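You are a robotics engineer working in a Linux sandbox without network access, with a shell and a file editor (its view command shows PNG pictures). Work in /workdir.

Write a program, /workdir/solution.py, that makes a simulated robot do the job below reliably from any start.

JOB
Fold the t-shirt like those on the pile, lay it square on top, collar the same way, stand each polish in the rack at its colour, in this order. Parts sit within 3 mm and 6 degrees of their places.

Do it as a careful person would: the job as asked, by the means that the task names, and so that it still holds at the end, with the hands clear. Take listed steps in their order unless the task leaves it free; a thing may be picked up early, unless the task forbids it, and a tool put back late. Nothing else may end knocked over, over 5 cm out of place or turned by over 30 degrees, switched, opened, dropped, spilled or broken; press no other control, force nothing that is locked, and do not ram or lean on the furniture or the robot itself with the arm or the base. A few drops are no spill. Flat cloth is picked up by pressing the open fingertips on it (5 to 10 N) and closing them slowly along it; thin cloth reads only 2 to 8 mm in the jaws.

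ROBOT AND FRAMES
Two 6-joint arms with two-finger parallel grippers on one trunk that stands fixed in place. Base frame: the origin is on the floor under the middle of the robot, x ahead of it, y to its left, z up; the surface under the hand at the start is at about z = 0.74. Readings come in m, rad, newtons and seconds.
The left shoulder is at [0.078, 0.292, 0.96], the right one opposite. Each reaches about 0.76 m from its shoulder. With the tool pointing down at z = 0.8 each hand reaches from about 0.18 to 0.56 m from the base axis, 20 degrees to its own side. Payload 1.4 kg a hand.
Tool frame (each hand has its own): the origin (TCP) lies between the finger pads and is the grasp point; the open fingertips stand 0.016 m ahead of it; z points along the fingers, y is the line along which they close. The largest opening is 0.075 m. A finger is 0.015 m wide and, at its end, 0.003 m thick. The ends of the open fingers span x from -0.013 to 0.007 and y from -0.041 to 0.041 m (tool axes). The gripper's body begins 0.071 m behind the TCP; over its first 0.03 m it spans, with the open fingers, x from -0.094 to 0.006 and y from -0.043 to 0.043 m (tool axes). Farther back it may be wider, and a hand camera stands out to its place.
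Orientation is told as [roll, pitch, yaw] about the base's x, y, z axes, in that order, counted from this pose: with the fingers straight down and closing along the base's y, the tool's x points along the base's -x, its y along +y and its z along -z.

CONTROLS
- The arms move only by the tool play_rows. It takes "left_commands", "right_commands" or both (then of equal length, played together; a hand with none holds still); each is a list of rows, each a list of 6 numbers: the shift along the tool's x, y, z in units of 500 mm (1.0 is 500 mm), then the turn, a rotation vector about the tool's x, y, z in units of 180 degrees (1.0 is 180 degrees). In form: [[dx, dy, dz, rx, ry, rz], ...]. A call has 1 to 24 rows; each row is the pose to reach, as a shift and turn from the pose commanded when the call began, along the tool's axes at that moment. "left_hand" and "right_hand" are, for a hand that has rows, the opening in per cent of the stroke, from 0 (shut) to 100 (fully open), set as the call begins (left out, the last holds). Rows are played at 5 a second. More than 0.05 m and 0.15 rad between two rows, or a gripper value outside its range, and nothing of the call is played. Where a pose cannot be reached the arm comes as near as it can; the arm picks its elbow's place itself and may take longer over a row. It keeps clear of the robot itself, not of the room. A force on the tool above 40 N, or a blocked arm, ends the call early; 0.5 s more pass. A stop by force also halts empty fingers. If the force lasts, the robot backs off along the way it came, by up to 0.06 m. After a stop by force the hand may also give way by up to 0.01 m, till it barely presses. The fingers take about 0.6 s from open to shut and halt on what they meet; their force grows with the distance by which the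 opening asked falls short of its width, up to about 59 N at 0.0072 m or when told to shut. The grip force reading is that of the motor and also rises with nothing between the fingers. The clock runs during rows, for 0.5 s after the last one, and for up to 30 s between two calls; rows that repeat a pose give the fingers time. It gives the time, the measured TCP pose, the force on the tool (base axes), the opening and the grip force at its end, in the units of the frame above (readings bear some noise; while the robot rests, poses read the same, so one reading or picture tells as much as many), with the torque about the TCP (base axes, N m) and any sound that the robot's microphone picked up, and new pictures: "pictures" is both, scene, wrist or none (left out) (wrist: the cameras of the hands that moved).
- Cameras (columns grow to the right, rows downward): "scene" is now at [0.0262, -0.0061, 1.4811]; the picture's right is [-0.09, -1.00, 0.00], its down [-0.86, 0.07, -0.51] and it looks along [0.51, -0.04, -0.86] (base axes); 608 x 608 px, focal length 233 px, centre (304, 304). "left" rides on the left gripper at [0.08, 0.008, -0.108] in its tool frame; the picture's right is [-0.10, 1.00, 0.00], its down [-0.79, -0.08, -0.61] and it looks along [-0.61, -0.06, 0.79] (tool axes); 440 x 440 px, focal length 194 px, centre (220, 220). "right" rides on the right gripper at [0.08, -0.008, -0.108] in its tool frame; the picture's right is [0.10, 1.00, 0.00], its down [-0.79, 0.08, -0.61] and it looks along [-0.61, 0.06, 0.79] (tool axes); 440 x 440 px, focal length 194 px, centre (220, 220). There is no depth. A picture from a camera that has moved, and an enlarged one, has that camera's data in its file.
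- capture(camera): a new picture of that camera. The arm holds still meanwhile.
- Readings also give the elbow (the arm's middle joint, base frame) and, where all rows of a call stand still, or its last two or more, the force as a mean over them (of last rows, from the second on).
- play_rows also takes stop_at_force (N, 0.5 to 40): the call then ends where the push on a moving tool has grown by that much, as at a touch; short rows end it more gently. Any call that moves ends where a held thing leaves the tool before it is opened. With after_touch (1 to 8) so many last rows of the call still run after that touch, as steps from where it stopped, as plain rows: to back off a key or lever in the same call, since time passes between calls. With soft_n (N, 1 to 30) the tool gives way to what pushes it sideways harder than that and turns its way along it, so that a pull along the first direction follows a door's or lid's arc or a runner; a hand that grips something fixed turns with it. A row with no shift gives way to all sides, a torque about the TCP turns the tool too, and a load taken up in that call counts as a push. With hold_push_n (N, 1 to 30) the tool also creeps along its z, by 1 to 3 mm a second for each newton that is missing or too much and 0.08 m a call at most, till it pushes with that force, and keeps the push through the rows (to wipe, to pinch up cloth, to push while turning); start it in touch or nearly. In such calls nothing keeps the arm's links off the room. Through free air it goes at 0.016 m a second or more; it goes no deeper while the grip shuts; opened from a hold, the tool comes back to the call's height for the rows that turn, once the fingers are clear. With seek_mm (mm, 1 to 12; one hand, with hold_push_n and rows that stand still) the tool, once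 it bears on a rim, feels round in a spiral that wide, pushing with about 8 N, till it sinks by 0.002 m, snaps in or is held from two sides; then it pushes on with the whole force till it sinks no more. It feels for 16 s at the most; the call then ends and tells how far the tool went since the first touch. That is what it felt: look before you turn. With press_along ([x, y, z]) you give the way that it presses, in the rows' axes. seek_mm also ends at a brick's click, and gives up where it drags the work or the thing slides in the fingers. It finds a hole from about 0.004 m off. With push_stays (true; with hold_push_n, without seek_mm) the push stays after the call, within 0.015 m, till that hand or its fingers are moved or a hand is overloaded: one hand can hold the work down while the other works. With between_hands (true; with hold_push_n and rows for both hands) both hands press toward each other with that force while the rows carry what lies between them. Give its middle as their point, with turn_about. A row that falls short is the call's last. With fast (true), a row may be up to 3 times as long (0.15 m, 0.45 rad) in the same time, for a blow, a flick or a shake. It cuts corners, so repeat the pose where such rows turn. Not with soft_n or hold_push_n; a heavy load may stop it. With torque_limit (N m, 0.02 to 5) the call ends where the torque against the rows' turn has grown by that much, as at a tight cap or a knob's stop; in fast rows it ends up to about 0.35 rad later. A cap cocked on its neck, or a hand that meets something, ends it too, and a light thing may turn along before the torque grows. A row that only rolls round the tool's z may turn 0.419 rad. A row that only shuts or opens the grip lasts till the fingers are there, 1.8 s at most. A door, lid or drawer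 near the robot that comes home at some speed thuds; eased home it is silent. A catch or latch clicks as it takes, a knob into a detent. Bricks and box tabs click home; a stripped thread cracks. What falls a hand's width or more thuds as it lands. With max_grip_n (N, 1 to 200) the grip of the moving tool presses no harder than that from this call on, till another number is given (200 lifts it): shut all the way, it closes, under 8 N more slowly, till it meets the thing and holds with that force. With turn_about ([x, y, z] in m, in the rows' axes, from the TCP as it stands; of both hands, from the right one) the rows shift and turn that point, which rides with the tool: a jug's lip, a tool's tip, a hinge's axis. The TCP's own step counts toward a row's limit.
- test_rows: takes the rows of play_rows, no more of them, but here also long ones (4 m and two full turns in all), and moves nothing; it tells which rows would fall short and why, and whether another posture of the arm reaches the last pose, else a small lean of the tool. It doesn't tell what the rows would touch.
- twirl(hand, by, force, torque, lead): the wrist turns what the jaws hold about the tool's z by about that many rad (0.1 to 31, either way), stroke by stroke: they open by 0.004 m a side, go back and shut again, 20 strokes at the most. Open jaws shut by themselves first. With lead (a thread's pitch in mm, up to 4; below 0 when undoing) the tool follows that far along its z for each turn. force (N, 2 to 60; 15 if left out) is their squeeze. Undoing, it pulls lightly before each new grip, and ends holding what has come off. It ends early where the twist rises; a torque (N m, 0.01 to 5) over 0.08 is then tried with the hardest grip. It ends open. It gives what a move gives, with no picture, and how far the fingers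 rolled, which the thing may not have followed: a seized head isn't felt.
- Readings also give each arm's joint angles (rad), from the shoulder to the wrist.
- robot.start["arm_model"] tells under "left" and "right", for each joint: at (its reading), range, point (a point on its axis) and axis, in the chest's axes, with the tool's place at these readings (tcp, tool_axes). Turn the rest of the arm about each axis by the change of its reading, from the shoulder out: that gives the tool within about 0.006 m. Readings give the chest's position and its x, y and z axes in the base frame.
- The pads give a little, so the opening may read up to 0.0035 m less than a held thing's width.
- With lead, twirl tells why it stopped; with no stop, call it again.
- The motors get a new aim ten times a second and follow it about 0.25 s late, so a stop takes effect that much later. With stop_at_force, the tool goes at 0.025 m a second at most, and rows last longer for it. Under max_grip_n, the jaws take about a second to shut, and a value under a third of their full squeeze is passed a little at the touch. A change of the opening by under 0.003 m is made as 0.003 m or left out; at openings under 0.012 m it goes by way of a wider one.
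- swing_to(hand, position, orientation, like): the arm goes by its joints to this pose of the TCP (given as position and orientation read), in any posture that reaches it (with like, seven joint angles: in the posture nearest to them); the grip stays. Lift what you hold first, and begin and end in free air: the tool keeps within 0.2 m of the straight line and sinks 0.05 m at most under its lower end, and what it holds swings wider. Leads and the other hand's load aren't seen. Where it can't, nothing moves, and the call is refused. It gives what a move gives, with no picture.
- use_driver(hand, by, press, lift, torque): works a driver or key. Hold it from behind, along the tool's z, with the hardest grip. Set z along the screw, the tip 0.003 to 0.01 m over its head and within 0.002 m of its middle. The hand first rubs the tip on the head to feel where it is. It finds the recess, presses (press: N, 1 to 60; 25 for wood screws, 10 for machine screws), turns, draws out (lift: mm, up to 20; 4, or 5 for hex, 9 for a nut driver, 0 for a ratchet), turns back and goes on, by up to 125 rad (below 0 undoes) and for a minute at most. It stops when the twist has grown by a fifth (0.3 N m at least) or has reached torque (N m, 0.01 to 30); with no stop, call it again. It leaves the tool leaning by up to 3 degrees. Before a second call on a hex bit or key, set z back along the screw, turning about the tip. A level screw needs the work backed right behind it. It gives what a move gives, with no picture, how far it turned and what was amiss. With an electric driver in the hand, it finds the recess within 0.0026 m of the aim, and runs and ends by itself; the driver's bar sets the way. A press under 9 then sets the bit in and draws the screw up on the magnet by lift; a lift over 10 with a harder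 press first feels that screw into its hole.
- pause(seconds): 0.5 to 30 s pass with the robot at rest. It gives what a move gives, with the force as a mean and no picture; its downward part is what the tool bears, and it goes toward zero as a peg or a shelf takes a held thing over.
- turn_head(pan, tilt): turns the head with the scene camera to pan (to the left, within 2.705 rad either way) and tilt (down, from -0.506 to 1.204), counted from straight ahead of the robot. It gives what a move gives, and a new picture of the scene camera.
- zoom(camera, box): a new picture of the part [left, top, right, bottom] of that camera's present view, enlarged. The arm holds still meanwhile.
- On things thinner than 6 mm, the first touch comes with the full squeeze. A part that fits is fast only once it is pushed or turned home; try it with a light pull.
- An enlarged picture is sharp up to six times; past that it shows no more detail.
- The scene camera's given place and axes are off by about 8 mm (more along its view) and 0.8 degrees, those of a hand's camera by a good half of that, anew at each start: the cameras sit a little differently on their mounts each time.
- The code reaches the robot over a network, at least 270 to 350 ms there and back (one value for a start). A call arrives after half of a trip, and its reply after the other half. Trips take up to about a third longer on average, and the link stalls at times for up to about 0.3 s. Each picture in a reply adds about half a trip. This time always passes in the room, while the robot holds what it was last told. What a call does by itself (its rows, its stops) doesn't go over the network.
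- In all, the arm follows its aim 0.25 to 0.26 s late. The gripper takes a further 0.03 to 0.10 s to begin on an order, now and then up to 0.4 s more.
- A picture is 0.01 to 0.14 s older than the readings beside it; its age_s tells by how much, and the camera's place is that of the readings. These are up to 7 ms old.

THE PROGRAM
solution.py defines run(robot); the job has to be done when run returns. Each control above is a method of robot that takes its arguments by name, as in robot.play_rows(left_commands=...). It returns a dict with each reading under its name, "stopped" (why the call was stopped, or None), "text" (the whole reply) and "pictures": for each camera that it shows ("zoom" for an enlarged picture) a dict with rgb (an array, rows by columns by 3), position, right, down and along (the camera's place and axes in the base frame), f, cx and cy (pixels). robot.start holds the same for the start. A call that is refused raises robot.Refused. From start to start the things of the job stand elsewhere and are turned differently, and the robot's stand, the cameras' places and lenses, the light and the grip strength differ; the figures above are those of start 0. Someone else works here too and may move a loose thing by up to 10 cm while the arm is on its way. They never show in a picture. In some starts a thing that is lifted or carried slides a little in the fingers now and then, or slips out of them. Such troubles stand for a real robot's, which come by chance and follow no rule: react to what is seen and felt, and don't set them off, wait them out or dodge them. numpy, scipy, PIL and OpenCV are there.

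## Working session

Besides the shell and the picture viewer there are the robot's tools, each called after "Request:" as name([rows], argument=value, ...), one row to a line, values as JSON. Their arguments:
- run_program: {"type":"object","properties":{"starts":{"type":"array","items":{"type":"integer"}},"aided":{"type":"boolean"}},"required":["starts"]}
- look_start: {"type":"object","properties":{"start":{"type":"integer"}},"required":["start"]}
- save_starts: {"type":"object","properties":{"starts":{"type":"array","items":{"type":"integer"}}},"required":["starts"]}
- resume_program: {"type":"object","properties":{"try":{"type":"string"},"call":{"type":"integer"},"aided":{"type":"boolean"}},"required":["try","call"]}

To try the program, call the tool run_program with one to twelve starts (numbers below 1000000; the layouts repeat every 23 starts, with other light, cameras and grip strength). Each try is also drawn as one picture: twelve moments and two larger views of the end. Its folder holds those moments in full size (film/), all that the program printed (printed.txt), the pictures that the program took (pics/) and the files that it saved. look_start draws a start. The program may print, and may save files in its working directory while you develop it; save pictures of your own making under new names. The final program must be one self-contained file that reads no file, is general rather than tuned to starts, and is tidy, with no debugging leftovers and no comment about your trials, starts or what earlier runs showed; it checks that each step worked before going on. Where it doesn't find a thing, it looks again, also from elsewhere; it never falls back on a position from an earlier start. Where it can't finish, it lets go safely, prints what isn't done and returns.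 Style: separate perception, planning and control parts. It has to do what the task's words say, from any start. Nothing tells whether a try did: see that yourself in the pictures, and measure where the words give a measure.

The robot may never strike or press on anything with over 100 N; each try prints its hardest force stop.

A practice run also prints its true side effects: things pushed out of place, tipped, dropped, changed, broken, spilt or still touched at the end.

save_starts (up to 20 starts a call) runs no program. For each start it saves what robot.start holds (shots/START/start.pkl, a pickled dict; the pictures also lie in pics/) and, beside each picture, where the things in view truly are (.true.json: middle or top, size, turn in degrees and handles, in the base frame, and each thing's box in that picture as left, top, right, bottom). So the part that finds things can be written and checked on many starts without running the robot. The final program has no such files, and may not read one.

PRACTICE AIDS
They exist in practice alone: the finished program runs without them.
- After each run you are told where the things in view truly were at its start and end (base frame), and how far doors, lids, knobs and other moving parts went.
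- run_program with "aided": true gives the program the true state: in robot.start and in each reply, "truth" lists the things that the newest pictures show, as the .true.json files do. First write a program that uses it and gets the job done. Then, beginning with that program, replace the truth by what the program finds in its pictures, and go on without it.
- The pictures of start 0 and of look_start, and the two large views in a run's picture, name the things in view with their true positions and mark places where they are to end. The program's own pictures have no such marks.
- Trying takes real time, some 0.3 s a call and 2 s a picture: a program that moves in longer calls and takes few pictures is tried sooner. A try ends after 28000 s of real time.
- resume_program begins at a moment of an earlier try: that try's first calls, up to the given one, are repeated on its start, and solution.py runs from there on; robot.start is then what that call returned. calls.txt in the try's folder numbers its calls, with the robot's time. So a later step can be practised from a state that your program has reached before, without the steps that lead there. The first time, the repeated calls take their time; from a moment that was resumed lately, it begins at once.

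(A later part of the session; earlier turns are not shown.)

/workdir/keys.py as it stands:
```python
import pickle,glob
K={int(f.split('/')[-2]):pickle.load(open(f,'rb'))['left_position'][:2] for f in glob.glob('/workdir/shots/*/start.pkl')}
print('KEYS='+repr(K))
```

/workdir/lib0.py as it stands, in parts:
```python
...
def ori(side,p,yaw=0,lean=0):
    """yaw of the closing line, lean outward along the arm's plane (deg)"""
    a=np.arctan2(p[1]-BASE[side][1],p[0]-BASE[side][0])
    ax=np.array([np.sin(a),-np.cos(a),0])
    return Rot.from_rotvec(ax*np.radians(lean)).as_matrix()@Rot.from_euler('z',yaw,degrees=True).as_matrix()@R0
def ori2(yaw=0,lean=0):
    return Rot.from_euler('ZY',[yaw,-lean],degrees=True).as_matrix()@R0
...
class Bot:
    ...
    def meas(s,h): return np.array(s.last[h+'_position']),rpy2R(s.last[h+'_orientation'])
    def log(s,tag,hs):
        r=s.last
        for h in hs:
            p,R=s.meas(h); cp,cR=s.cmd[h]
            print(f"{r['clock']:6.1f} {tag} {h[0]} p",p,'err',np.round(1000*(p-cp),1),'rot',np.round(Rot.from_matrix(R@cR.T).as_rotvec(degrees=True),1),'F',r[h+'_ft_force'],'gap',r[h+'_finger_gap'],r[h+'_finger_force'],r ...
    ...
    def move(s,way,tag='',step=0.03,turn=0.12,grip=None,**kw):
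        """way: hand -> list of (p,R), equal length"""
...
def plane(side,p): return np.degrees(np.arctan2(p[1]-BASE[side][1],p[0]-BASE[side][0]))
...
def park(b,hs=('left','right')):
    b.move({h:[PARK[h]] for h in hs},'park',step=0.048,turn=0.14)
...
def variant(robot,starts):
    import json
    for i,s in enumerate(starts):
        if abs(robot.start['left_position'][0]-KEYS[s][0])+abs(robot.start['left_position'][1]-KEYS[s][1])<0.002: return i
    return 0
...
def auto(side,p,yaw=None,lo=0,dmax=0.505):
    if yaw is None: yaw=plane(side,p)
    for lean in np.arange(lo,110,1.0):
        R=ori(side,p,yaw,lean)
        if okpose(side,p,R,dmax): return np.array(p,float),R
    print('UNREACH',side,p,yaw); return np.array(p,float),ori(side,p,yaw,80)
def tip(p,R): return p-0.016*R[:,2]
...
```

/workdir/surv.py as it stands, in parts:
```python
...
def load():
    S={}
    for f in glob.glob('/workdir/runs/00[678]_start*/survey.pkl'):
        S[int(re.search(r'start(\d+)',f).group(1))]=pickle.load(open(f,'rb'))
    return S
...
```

View /workdir/m.png

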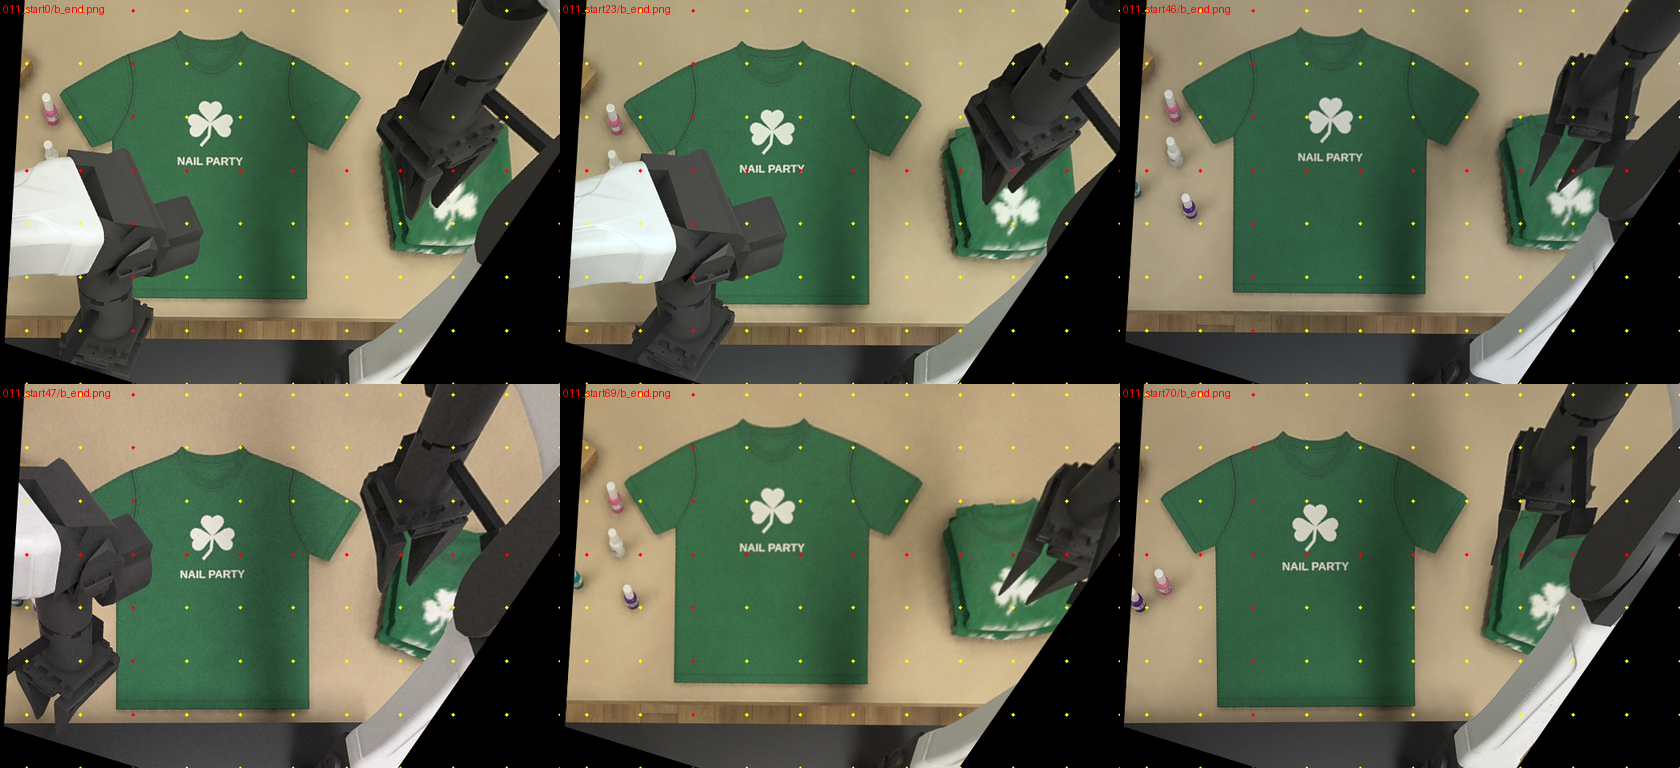

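```bash
cd /workdir; ls; cat lib0.py; cat mk.sh; cat e4.py
```

```text
__pycache__
e1.py
e2.py
e3.py
e4.py
keys.py
kin.py
lib0.py
m.png
m0.png
m1.png
mk.sh
mont.py
pics
runs
shots
solution.py
start0
summ.py
surv.py
t1.py
import numpy as np, pickle, time, cv2
from scipy.spatial.transform import Rotation as Rot, Slerp
np.set_printoptions(precision=4,suppress=True,linewidth=200)
R0=np.diag([-1.,1,-1]); TZ=0.74
BASE={'left':np.array([0.06,0.3]),'right':np.array([0.06,-0.3])}
def rpy2R(o): return Rot.from_euler('xyz',o).as_matrix()@R0
def R2rpy(R): return Rot.from_matrix(R@R0).as_euler('xyz')
def ori(side,p,yaw=0,lean=0):
    """yaw of the closing line, lean outward along the arm's plane (deg)"""
    a=np.arctan2(p[1]-BASE[side][1],p[0]-BASE[side][0])
    ax=np.array([np.sin(a),-np.cos(a),0])
    return Rot.from_rotvec(ax*np.radians(lean)).as_matrix()@Rot.from_euler('z',yaw,degrees=True).as_matrix()@R0
def ori2(yaw=0,lean=0):
    return Rot.from_euler('ZY',[yaw,-lean],degrees=True).as_matrix()@R0
def proj(p,P):
    d=np.asarray(P,float)-p['position']; z=d@p['along']
    return np.stack([p['cx']+p['f']*(d@p['right'])/z,p['cy']+p['f']*(d@p['down'])/z],-1)
class Bot:
    def __init__(s,robot):
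        s.r=robot; s.last=robot.start; s.cmd={}
        for h in BASE: s.cmd[h]=s.meas(h)
    def meas(s,h): return np.array(s.last[h+'_position']),rpy2R(s.last[h+'_orientation'])
    def log(s,tag,hs):
        r=s.last
        for h in hs:
            p,R=s.meas(h); cp,cR=s.cmd[h]
            print(f"{r['clock']:6.1f} {tag} {h[0]} p",p,'err',np.round(1000*(p-cp),1),'rot',np.round(Rot.from_matrix(R@cR.T).as_rotvec(degrees=True),1),'F',r[h+'_ft_force'],'gap',r[h+'_finger_gap'],r[h+'_finger_force'],r['stopped'] or '')
    def swing(s,h,p,R):
        s.last=s.r.swing_to(hand=h,position=list(map(float,p)),orientation=list(map(float,R2rpy(R)))); s.cmd[h]=(np.array(p,float),R); s.log('swing',[h])
    def rows(s,poses,tag='',grip=None,**kw):
        a={}
        for h,L in poses.items():
            p0,Q=s.cmd[h]
            a[h+'_commands']=[[float(v) for v in np.r_[Q.T@(p-p0)/0.5,Rot.from_matrix(Q.T@R).as_rotvec()/np.pi]] for p,R in L]
            if grip and h in grip: a[h+'_hand']=grip[h]
        s.last=s.r.play_rows(**a,**kw)
        for h,L in poses.items(): s.cmd[h]=L[-1]
        s.log(tag,poses)
        return s.last
    def move(s,way,tag='',step=0.03,turn=0.12,grip=None,**kw):
        """way: hand -> list of (p,R), equal length"""
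        out={h:[] for h in way}; prev={h:s.cmd[h] for h in way}
        for k in range(len(next(iter(way.values())))):
            n=1
            for h in way:
                p,R=way[h][k]; p=np.array(p,float); R=prev[h][1] if R is None else R
                n=max(n,int(np.ceil(np.linalg.norm(p-prev[h][0])/step)),int(np.ceil(Rot.from_matrix(R@prev[h][1].T).magnitude()/turn)))
            for h in way:
                p,R=way[h][k]; p=np.array(p,float); R=prev[h][1] if R is None else R
                rv=Rot.from_matrix(R@prev[h][1].T).as_rotvec()
                for i in range(1,n+1): out[h].append((prev[h][0]+(p-prev[h][0])*i/n,Rot.from_rotvec(rv*i/n).as_matrix()@prev[h][1]))
                prev[h]=(p,R)
        N=len(next(iter(out.values())))
        for i in range(0,N,24):
            k2=dict(kw)
            if i+24<N: k2.pop('pictures',None)
            r=s.rows({h:L[i:i+24] for h,L in out.items()},tag,grip if i==0 else None,**k2)
            if r['stopped']: break
        return r
    def hold(s,hs,n,tag='hold',**kw): return s.rows({h:[s.cmd[h]]*n for h in hs},tag,**kw)
    def truth(s,name='green t-shirt'):
        return [t for t in s.last.get('truth',[]) if t['name']==name]
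    def look(s,c=(0.5,-0.14,0.8),half=130):
        if not hasattr(s,'cam'): s.cam=s.r.capture(camera='scene')['pictures']['scene']
        u,v=proj(s.cam,c); u=np.clip(u,half,608-half); v=np.clip(v,half,608-half)
        r=s.r.zoom(camera='scene',box=[int(u-half),int(v-half),int(u+half),int(v+half)])
        for t in r.get('truth',[]):
            if t['name']=='green t-shirt': print('   truth',{k:v for k,v in t.items() if k not in('name','box','corners')})
        return r['pictures']['zoom']
def plane(side,p): return np.degrees(np.arctan2(p[1]-BASE[side][1],p[0]-BASE[side][0]))
def topview(p,x0=0.1,x1=0.82,y0=-0.8,y1=0.25,res=0.0015,z=0.745):
    X,Y=np.meshgrid(np.arange(x1,x0,-res),np.arange(y1,y0,-res),indexing='ij')
    uv=proj(p,np.stack([X,Y,X*0+z],-1)).astype(np.float32)
    im=cv2.remap(p['rgb'],uv[...,0],uv[...,1],cv2.INTER_LINEAR)
    for x in np.arange(0.1,0.81,0.1):
        for y in np.arange(-0.8,0.21,0.1):
            cv2.circle(im,(int((y1-y)/res),int((x1-x)/res)),2,(255,0,0) if abs(y)<1e-6 or abs(x-0.5)<1e-6 else (255,255,0),-1)
    return im
PARK={'left':([0.20,0.56,0.98],ori2(40,0)),'right':([0.12,-0.58,1.0],ori2(-50,10))}
def park(b,hs=('left','right')):
    b.move({h:[PARK[h]] for h in hs},'park',step=0.048,turn=0.14)
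def snap(b,name,c=(0.46,-0.22,0.74),k=0.52):
    p=b.look(c,half=int(k*b.cam['f']))
    cv2.imwrite(name+'.png',topview(p)[...,::-1])
    return p
def variant(robot,starts):
    import json
    for i,s in enumerate(starts):
        if abs(robot.start['left_position'][0]-KEYS[s][0])+abs(robot.start['left_position'][1]-KEYS[s][1])<0.002: return i
    return 0
def resync(b,hs):
    for h in hs: b.cmd[h]=(b.meas(h)[0],b.cmd[h][1])
def joints(side,p,R):
    x,z=R[:,0],R[:,2]
    K=np.asarray(p)-0.044*x-0.166*z
    d=K[:2]-BASE[side]; a=np.arctan2(d[1],d[0])
    er=np.array([np.cos(a),np.sin(a),0]); et=np.array([-np.sin(a),np.cos(a),0]); ez=np.array([0,0,1.])
    lean=np.arctan2(z@er,-z[2]); q5=np.arcsin(np.clip(z@et,-1,1))
    wr=np.hypot(*d)-0.074*np.sin(lean)-0.02; wz=K[2]+0.074*np.cos(lean)-0.96
    D=np.hypot(wr,wz); L1,L2=0.264,0.2523
    c=np.clip((L1*L1+D*D-L2*L2)/(2*L1*D),-1,1)
    q1=np.arctan2(wr,wz)-np.arccos(c)
    el=np.arctan2(wz-L1*np.cos(q1),wr-L1*np.sin(q1))
    q3=1.8108-q1-el; q4=np.pi-lean-q1-q3
    ax=-(np.cos(lean)*er+np.sin(lean)*ez)
    q6=np.arctan2(-np.cross(ax,x)@z,ax@x)
    return D,a,q1,q3,q4,q5,q6
def okpose(side,p,R,dmax=0.505):
    D,a,q1,q3,q4,q5,q6=joints(side,p,R)
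    return D<dmax and abs(q4)<1.47 and q3<2.9 and abs(q6)<2.0 and abs(q5)<1.4
def auto(side,p,yaw=None,lo=0,dmax=0.505):
    if yaw is None: yaw=plane(side,p)
    for lean in np.arange(lo,110,1.0):
        R=ori(side,p,yaw,lean)
        if okpose(side,p,R,dmax): return np.array(p,float),R
    print('UNREACH',side,p,yaw); return np.array(p,float),ori(side,p,yaw,80)
def tip(p,R): return p-0.016*R[:,2]
def pinch(b,h,xy,R,open_=70,force=7,z=TZ,pics='wrist'):
    q=tip(np.array([xy[0],xy[1],z+0.016]),R)
    if np.linalg.norm(b.cmd[h][0]-q)>0.003: b.move({h:[(q+[0,0,0.04],R),(q,R)]},'above',grip={h:open_},step=0.045)
    d=[float(v) for v in R.T@[0,0,-1.]]
    b.hold([h],9,'press',hold_push_n=force,press_along=d)
    b.hold([h],1,'pinch',hold_push_n=force,press_along=d,grip={h:0},pictures=pics)
def rsz(b,hs):
    for h in hs:
        p=b.cmd[h][0].copy(); p[2]=b.meas(h)[0][2]; b.cmd[h]=(p,b.cmd[h][1])
def unit(a): return np.array([np.cos(np.radians(a)),np.sin(np.radians(a))])
#!/bin/bash
cd /workdir; (cat lib0.py; python3 keys.py; cat "$@") > solution.py; python3 -m py_compile solution.py; date
def sidefold(b,x0,c,phi,C,open_=70,bulge=0.02,far=0.44):
    H=['left','right']
    A={'left':np.array([x0+0.022,c-0.1075]),'right':np.array([x0+far,c-0.1075])}
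    Rs={h:auto(h,np.r_[A[h],0.752]-np.r_[0.01*unit(plane(h,A[h])),0],dmax=0.51)[1] for h in H}
    q={h:tip(np.r_[A[h],TZ+0.016],Rs[h]) for h in H}
    b.move({h:[(q[h]+[0,0,0.05],Rs[h]),(q[h],Rs[h])] for h in H},'above',grip={h:open_ for h in H},step=0.045)
    for h in H[::-1]: pinch(b,h,A[h],Rs[h])
    b.move({h:[(b.cmd[h][0]+[0,0,0.06],None)] for h in H},'up'); rsz(b,H)
    D=far-0.022-0.012
    M0=(A['left']+A['right'])/2; u=unit(phi); n=unit(phi+90)
    y0={h:plane(h,A[h]) for h in H}
    def two(M,ph,z,k):
        out={}
        for h,s in (('left',-1),('right',1)):
            xy=M+s*D/2*unit(ph)
            yaw=y0[h]+k*(phi*(0.3 if h=='left' else 1.0))
            p,R=auto(h,np.r_[xy,z],yaw); out[h]=(tip(p,R),R)
        return out
    def go(L,tag,**kw): return b.move({h:[w[h] for w in L] for h in H},tag,**kw)
    Mc=C+u*((far+0.022)/2-0.245)
    M1=Mc-0.06*n
    go([two(M0+(M1-M0)*t+np.array([0,0.05])*np.sin(np.pi*t),phi*min(1,1.2*t),0.79+0.37*t,t) for t in np.linspace(0.1,1,10)],'lift',step=0.045,turn=0.14,pictures='scene')
    go([two(Mc+o*n,phi,TZ+hh,1) for o,hh in ((-0.06,0.39),(0.03,0.30),(0.1075+0.01,0.215))],'lay1',step=0.025)
    go([two(Mc+(0.1075-0.215*t-bulge*np.sin(np.pi*t))*n,phi,TZ+0.215-0.205*t+bulge*np.sin(np.pi*t),1) for t in np.linspace(0.1,1,10)],'lay2',step=0.04)
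    b.hold(H,2,'open',grip={h:45 for h in H})
    b.move({h:[(b.cmd[h][0]+[0,0,0.05],None),auto(h,b.cmd[h][0]+[0,0,0.12])] for h in H},'away',step=0.045)
def run(robot):
    V=variant(robot,[0,23,46,69,47,70]); print('V',V)
    b=Bot(robot)
    t=b.truth()[0]; c=t['centre'][1]; x0=t['own_corners'][0][0]
    b.last=robot.turn_head(pan=-0.3,tilt=1.0); b.cam=b.last['pictures']['scene']
    phi=[-90,-90,-60,-45,-90,-60][V]
    C=np.array([[0.37,-0.18],[0.37,-0.18],[0.45,-0.18],[0.47,-0.18],[0.35,-0.17],[0.43,-0.17]][V])
    sidefold(b,x0,c,phi,C,open_=[70,100,70,100,100,70][V],bulge=[0.02,0,0.02,0.01,0.01,0.01][V],far=0.44 if x0>0.24 else 0.45)
    park(b)
    snap(b,'b_end')
```

View /workdir/start0/pics/000_scene.png

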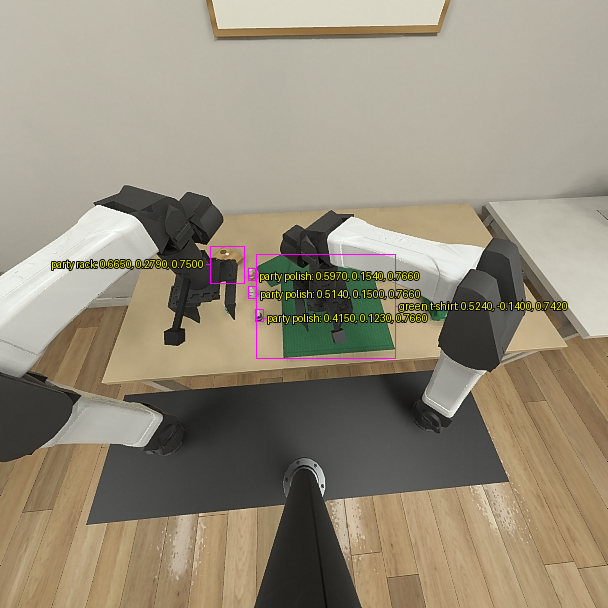

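```bash
cd /workdir; cat surv.py; cat keys.py | head -20; ls runs | tr '\n' ' '; python3 -c "
import surv,cv2,numpy as np
S=surv.load()
ims=[]
for s in (0,3):
    ims.append(np.hstack([S[s][0]['pictures']['scene']['rgb'],S[s][1]['pictures']['zoom']['rgb'],S[s][2]['pictures']['zoom']['rgb']]))
cv2.imwrite('m.png',np.vstack(ims)[...,::-1])
for t in S[0][0]['truth']: print(t)
"
```

```text
import pickle,glob,numpy as np,cv2,re
from PIL import Image
def load():
    S={}
    for f in glob.glob('/workdir/runs/00[678]_start*/survey.pkl'):
        S[int(re.search(r'start(\d+)',f).group(1))]=pickle.load(open(f,'rb'))
    return S
def proj(p,P):
    d=np.asarray(P,float)-p['position']; z=d@p['along']
    return np.stack([p['cx']+p['f']*(d@p['right'])/z,p['cy']+p['f']*(d@p['down'])/z],-1)
def top(p,x0=0.1,x1=0.9,y0=-0.85,y1=0.55,res=0.003,z=0.74):
    X,Y=np.meshgrid(np.arange(x1,x0,-res),np.arange(y1,y0,-res),indexing='ij')
    uv=proj(p,np.stack([X,Y,X*0+z],-1)).astype(np.float32)
    return cv2.remap(p['rgb'],uv[...,0],uv[...,1],cv2.INTER_LINEAR)
if __name__=='__main__':
    S=load(); ims=[]
    for s in sorted(S):
        T=S[s][0]['truth']; sh=[t for t in T if t['name']=='green t-shirt'][0]
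        pl=[t for t in T if 'folded' in t['name']]
        im=top(S[s][0]['pictures']['scene'],res=0.0035); cv2.putText(im,str(s),(5,20),0,0.6,(255,0,0),2); ims.append(im)
    ims.append(ims[0]*0)
    Image.fromarray(np.vstack([np.hstack(ims[i*4:i*4+4]) for i in range(6)])).save('m.png')
import pickle,glob
K={int(f.split('/')[-2]):pickle.load(open(f,'rb'))['left_position'][:2] for f in glob.glob('/workdir/shots/*/start.pkl')}
print('KEYS='+repr(K))
002_start1 004_start0 005_start0 006_start1 006_start2 006_start3 006_start4 006_start5 006_start6 007_start0 007_start10 007_start11 007_start12 007_start13 007_start14 007_start15 007_start16 007_start17 007_start7 007_start8 007_start9 008_start18 008_start19 008_start20 008_start21 008_start22 009_start0 009_start17 009_start2 009_start23 011_start0 011_start23 011_start46 011_start47 011_start69 011_start70 {'name': 'green t-shirt', 'centre': [0.524, -0.14, 0.742], 'corners': [[0.264, -0.322, 0.743], [0.651, -0.415, 0.743], [0.651, 0.134, 0.743], [0.264, 0.042, 0.742]], 'top_z': 0.747, 'own_corners': [[0.264, 0.042, 0.742], [0.264, -0.322, 0.743], [0.651, -0.415, 0.743], [0.651, 0.134, 0.743]], 'lies_open': 1.0, 'neck': [0.748, -0.14, 0.742]}
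{'name': 'party rack', 'centre': [0.665, 0.279, 0.75], 'size': [0.15, 0.11, 0.02], 'yaw': -38.0, 'tilt': 0, 'foot_top_z': [0.74, 0.76]}
{'name': 'party polish', 'centre': [0.597, 0.154, 0.766], 'size': [0.024, 0.024, 0.052], 'yaw': -81.0, 'tilt': 0, 'foot_top_z': [0.74, 0.792]}
{'name': 'party polish', 'centre': [0.514, 0.343, 0.766], 'size': [0.024, 0.024, 0.052], 'yaw': 145.0, 'tilt': 0, 'foot_top_z': [0.74, 0.792]}
{'name': 'party polish', 'centre': [0.514, 0.15, 0.766], 'size': [0.024, 0.024, 0.052], 'yaw': -52.0, 'tilt': 0, 'foot_top_z': [0.74, 0.792]}
{'name': 'party polish', 'centre': [0.415, 0.123, 0.766], 'size': [0.024, 0.024, 0.052], 'yaw': -143.0, 'tilt': 0, 'foot_top_z': [0.74, 0.792]}
{'name': 'party polish', 'centre': [0.452, 0.228, 0.766], 'size': [0.024, 0.024, 0.052], 'yaw': 179.0, 'tilt': 0, 'foot_top_z': [0.74, 0.792]}
{'name': 'folded green t-shirt', 'centre': [0.472, -0.57, 0.771], 'size': [0.215, 0.244, 0.021], 'yaw': -85.0, 'tilt': 0, 'foot_top_z': [0.761, 0.781]}
{'name': 'folded green t-shirt', 'centre': [0.473, -0.563, 0.75], 'size': [0.215, 0.244, 0.021], 'yaw': -87.0, 'tilt': 0, 'foot_top_z': [0.738, 0.762]}
```

View /workdir/m.png

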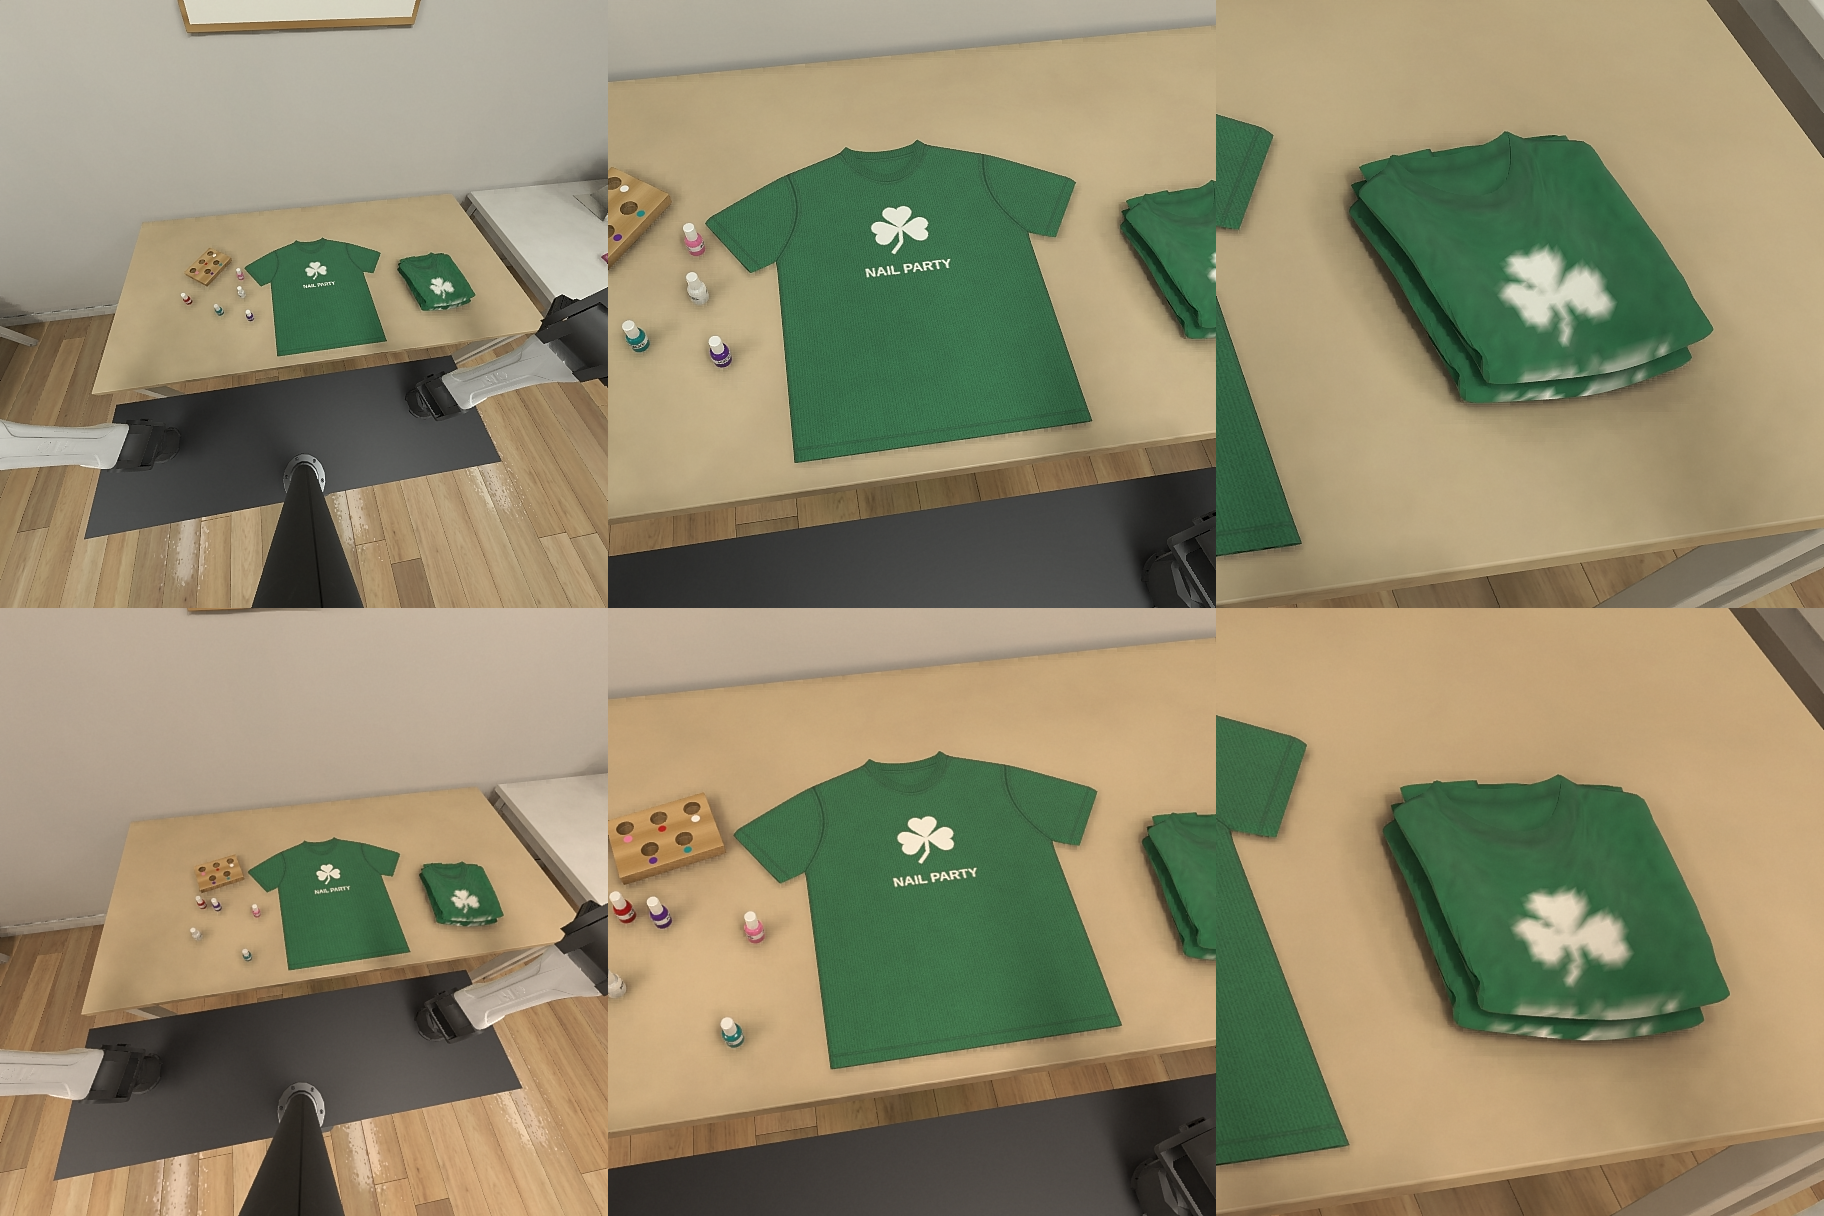

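```bash
cd /workdir; cat kin.py | head -50; cat > lay.py <<'E'
import surv,cv2,numpy as np
S=surv.load(); ims=[]
for s in sorted(S):
    T=S[s][0]['truth']; sh=[t for t in T if t['name']=='green t-shirt'][0]
    pl=[t for t in T if 'folded' in t['name']]; po=[t for t in T if 'polish' in t['name']]; rk=[t for t in T if 'rack' in t['name']]
    x0=sh['own_corners'][0][0]; c=sh['centre'][1]
    po.sort(key=lambda t:t['centre'][1])
    print(s,x0,c,'pile',[(t['centre'][0],t['centre'][1],t['yaw']+90) for t in pl[:1]],'pol',[tuple(t['centre'][:2]) for t in po[:2]],'rack',[(t['centre'][0],t['centre'][1],t['yaw']) for t in rk])
E
python3 lay.py; python3 surv.py
```

```text
import numpy as np, pickle
from scipy.spatial.transform import Rotation as Rot
from scipy.optimize import least_squares
d=pickle.load(open('/workdir/shots/0/start.pkl','rb'))
M=d['arm_model']; CH=np.array([0,0,0.96])
R0=np.diag([-1.,1,-1])
IDX=[0,1,3,4,5,6]
def fk(side,q,pts=False):
    m=M[side]; R=np.eye(3); t=np.zeros(3); P=[]
    for k,i in enumerate(IDX):
        p=np.array(m['point'][i]); a=np.array(m['axis'][i]); a/=np.linalg.norm(a)
        P.append(R@p+t+CH)
        Ri=Rot.from_rotvec(a*(q[k]-m['at'][i])).as_matrix()
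        t=R@(p-Ri@p)+t; R=R@Ri
    out=R@np.array(m['tcp'])+t+CH, R@np.array(m['tool_axes']).T
    return out+(P,) if pts else out
def ik(side,p,R,q0=None):
    m=M[side]; lo=np.array([m['range'][i][0] for i in IDX]); hi=np.array([m['range'][i][1] for i in IDX])
    if q0 is None: q0=np.array([m['at'][i] for i in IDX]); q0[3]=0.8
    def f(q):
        a,b=fk(side,q); return np.r_[a-p,0.2*Rot.from_matrix(R.T@b).as_rotvec()]
    s=least_squares(f,np.clip(q0,lo+1e-3,hi-1e-3),bounds=(lo,hi))
    return s.x,np.linalg.norm(s.fun)
if __name__=='__main__':
    for z in [0.755,0.85,0.95,1.05,1.15,1.25,1.3]:
        print('z',z)
        for r in [0.15,0.2,0.3,0.4,0.5,0.53,0.55,0.58,0.6,0.63,0.66,0.69,0.72,0.75]:
            ok=[]
            for lean in range(-30,121,10):
                q,e=ik('right',np.array([0.06+r,-0.3,z]),Rot.from_euler('y',-lean,degrees=True).as_matrix()@R0)
                if e<1e-3: ok.append(lean)
            print('  r',r,(min(ok),max(ok)) if ok else None,end='')
        print()
0 0.264 -0.14 pile [(0.472, -0.57, 5.0)] pol [(0.415, 0.123), (0.514, 0.15)] rack [(0.665, 0.279, -38.0)]
1 0.214 -0.14 pile [(0.425, -0.569, -12.0)] pol [(0.43, 0.134), (0.4, 0.182)] rack [(0.635, 0.263, -119.0)]
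2 0.264 -0.14 pile [(0.417, -0.561, -3.0)] pol [(0.454, 0.127), (0.403, 0.13)] rack [(0.618, 0.291, 122.0)]
3 0.264 -0.19 pile [(0.44, -0.597, -6.0)] pol [(0.464, 0.069), (0.322, 0.105)] rack [(0.646, 0.189, -76.0)]
4 0.214 -0.19 pile [(0.432, -0.616, -15.0)] pol [(0.456, 0.105), (0.296, 0.147)] rack [(0.582, 0.183, -103.0)]
5 0.214 -0.14 pile [(0.455, -0.578, -29.0)] pol [(0.23, 0.141), (0.354, 0.146)] rack [(0.706, 0.308, 113.0)]
6 0.214 -0.14 pile [(0.4, -0.562, -18.0)] pol [(0.446, 0.102), (0.302, 0.154)] rack [(0.658, 0.25, -2.0)]
7 0.214 -0.14 pile [(0.406, -0.563, 23.0)] pol [(0.32, 0.108), (0.269, 0.148)] rack [(0.586, 0.323, -94.0)]
8 0.264 -0.19 pile [(0.437, -0.62, 2.0)] pol [(0.51, 0.017), (0.33, 0.126)] rack [(0.63, 0.266, 125.0)]
9 0.264 -0.14 pile [] pol [(0.386, 0.123), (0.526, 0.242)] rack [(0.65, 0.244, -108.0)]
10 0.264 -0.09 pile [(0.446, -0.491, 8.0)] pol [(0.467, 0.113), (0.435, 0.194)] rack [(0.652, 0.314, -72.0)]
11 0.214 -0.14 pile [(0.482, -0.574, 31.0)] pol [(0.42, 0.113), (0.353, 0.131)] rack [(0.578, 0.295, -33.0)]
12 0.214 -0.14 pile [(0.402, -0.561, 2.0)] pol [(0.303, 0.128), (0.351, 0.175)] rack [(0.578, 0.24, -70.0)]
13 0.264 -0.09 pile [(0.434, -0.488, 4.0)] pol [(0.451, 0.164), (0.379, 0.194)] rack [(0.623, 0.299, -89.0)]
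14 0.264 -0.14 pile [] pol [(0.465, 0.142), (0.53, 0.161)] rack [(0.691, 0.243, 53.0)]
15 0.214 -0.14 pile [(0.41, -0.541, -13.0)] pol [(0.345, 0.108), (0.438, 0.191)] rack [(0.579, 0.227, -97.0)]
16 0.214 -0.14 pile [(0.393, -0.53, -12.0)] pol [(0.344, 0.099), (0.413, 0.127)] rack [(0.557, 0.229, -89.0)]
17 0.264 -0.14 pile [(0.48, -0.57, 2.0)] pol [(0.482, 0.07), (0.448, 0.129)] rack [(0.685, 0.256, -33.0)]
18 0.214 -0.14 pile [(0.418, -0.542, 4.0)] pol [(0.346, 0.136), (0.429, 0.138)] rack [(0.579, 0.25, 78.0)]
19 0.264 -0.14 pile [(0.445, -0.546, 10.0)] pol [(0.511, 0.095), (0.403, 0.178)] rack [(0.645, 0.303, 45.0)]
20 0.214 -0.14 pile [(0.397, -0.537, 4.0)] pol [(0.259, 0.102), (0.471, 0.17)] rack [(0.663, 0.247, -161.0)]
21 0.214 -0.14 pile [(0.352, -0.504, -1.0)] pol [(0.308, 0.111), (0.379, 0.144)] rack [(0.672, 0.248, -43.0)]
22 0.214 -0.14 pile [(0.444, -0.556, -4.0)] pol [(0.376, 0.147), (0.265, 0.225)] rack [(0.689, 0.252, 78.0)]
```

View /workdir/m.png

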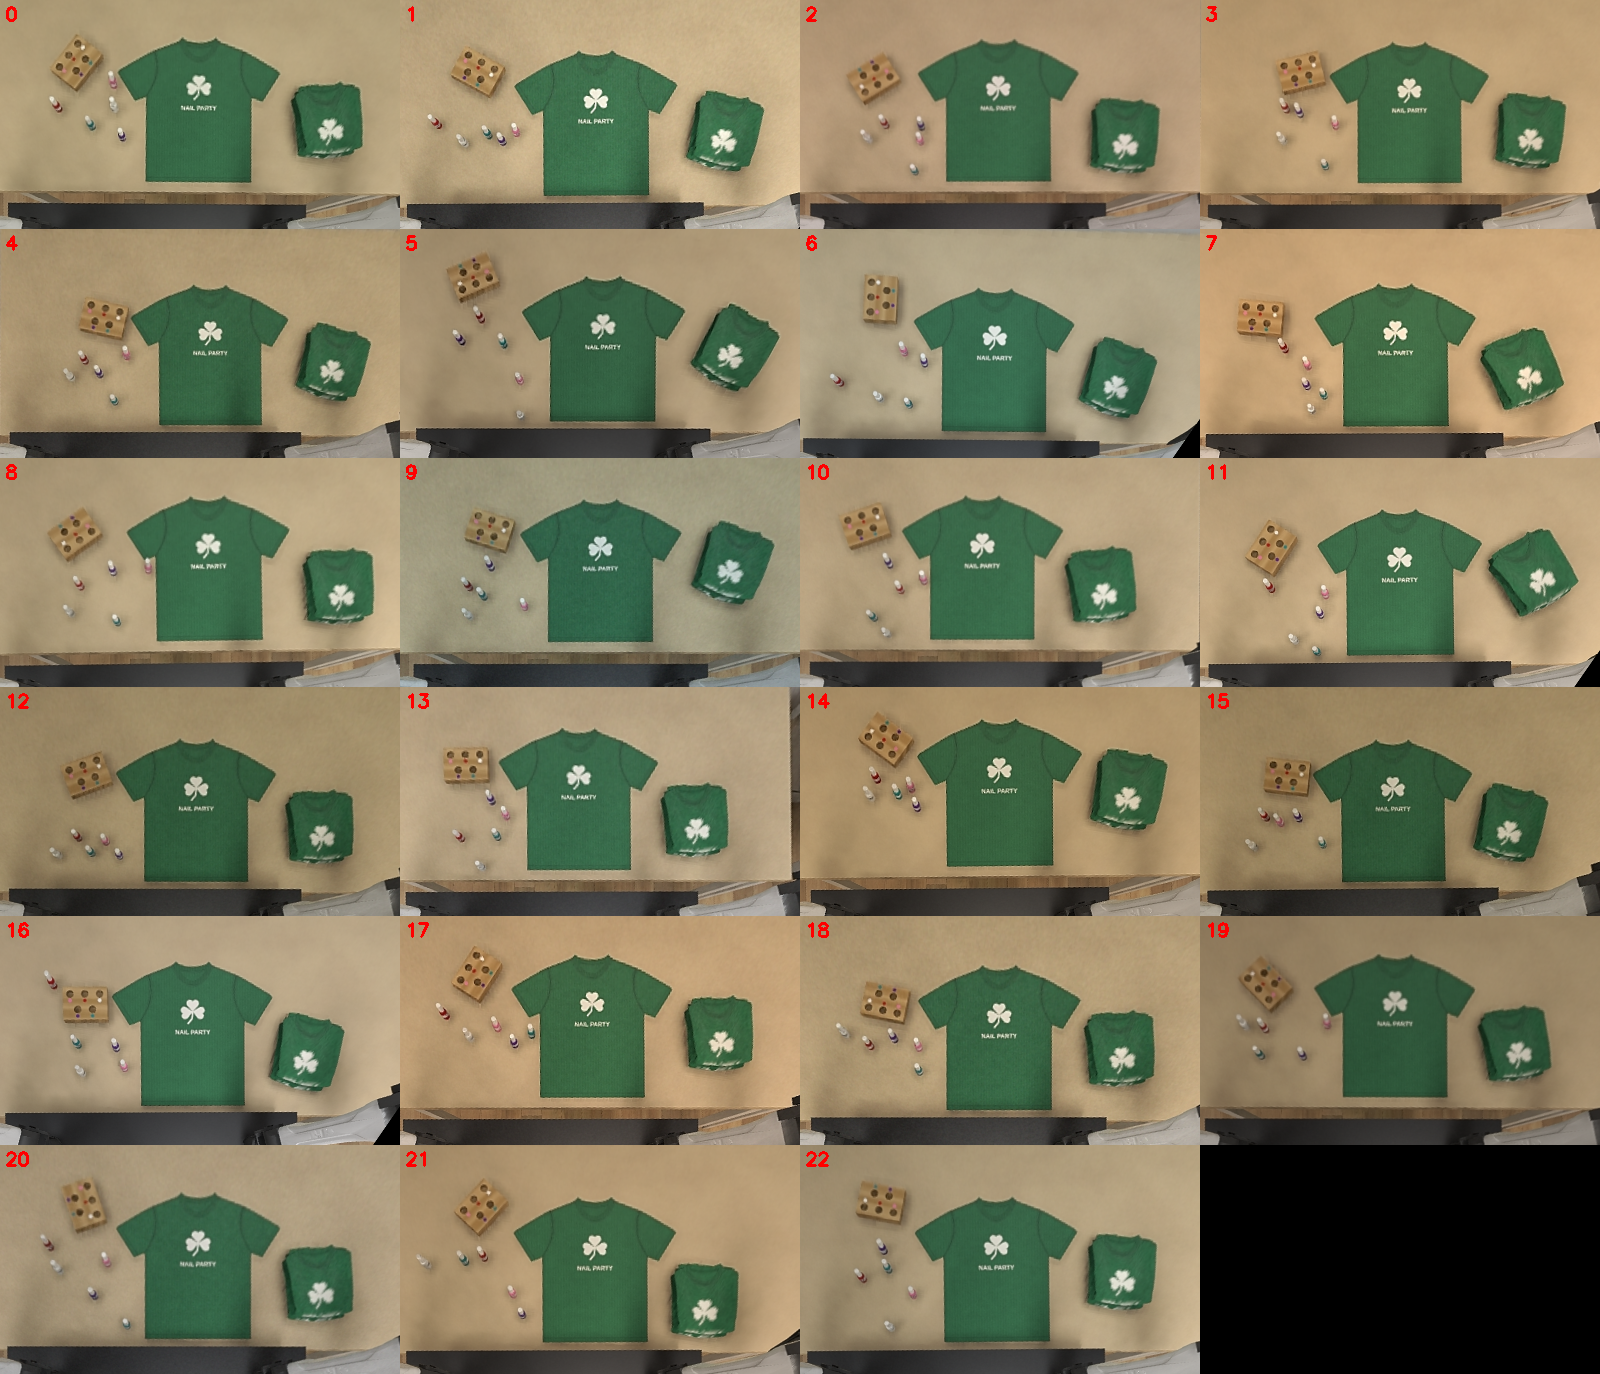

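```bash
cd /workdir; python3 - <<'E'
s=open('lib0.py').read()
s=s.replace("R0=np.diag([-1.,1,-1]); TZ=0.74","""R0=np.diag([-1.,1,-1]); TZ=0.74
_print=print
def print(*a):
    with open('log.txt','a') as f: _print(*a,file=f)
class Stop(Exception): pass""")
s=s.replace("""        for h,L in poses.items(): s.cmd[h]=L[-1]
        s.log(tag,poses)
""","""        for h,L in poses.items(): s.cmd[h]=L[-1]
        s.log(tag,poses)
        if s.last['stopped']:
            for h in poses: s.cmd[h]=s.meas(h)
""")
s=s.replace("PARK={'left':([0.20,0.56,0.98],ori2(40,0)),'right':([0.12,-0.58,1.0],ori2(-50,10))}","PARK={'left':([0.20,0.56,0.98],ori2(40,0)),'right':([0.12,-0.58,1.0],ori2(-50,10))}")
open('lib0.py','w').write(s)
E
cat > e5.py <<'E'
def run(robot):
    V=variant(robot,[0,23,46,69,92,115]); print('V',V)
    b=Bot(robot)
    x0,c,ll=[(0.264,-0.14,45),(0.264,-0.19,45),(0.214,-0.14,45),(0.264,-0.14,30),(0.264,-0.14,10),(0.264,-0.09,45)][V]
    park(b,['left'])
    A=np.array([x0+0.445,c-0.1075,0.80]); p,R=auto('right',A-[0.01,0,0.045],dmax=0.51)
    b.move({'right':[(tip(A,R)+[0,0,0.06],R),(tip(A,R),R)]},'far',step=0.045)
    for xx in (0.02,0.12):
        P=np.array([x0+xx,c+0.15,0.80]); Q=np.array([x0+xx,c-0.1075,0.80])
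        RP=ori('left',P,plane('left',P),ll); RQ=ori('left',Q,plane('left',Q),ll)
        b.move({'left':[(P+[0,0,0.1],RP),(P,RP)]},'near',step=0.045)
        p0,Q0=b.cmd['left']
        rows=[[float(v) for v in np.r_[Q0.T@((Q-P)*t)/0.5,Rot.from_matrix(Q0.T@RQ).as_rotvec()/np.pi*t]] for t in np.linspace(1/12,1,12)]
        r=robot.test_rows(left_commands=rows); print(r.keys()); print(r['text'])
        r=b.move({'left':[(Q,RQ)]},'in',step=0.02,pictures='scene')
        if V==0: print(r['text'])
        b.move({'left':[(P,RP)]},'out',step=0.045)
E
./mk.sh e5.py
```

```text
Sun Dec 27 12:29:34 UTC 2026
```

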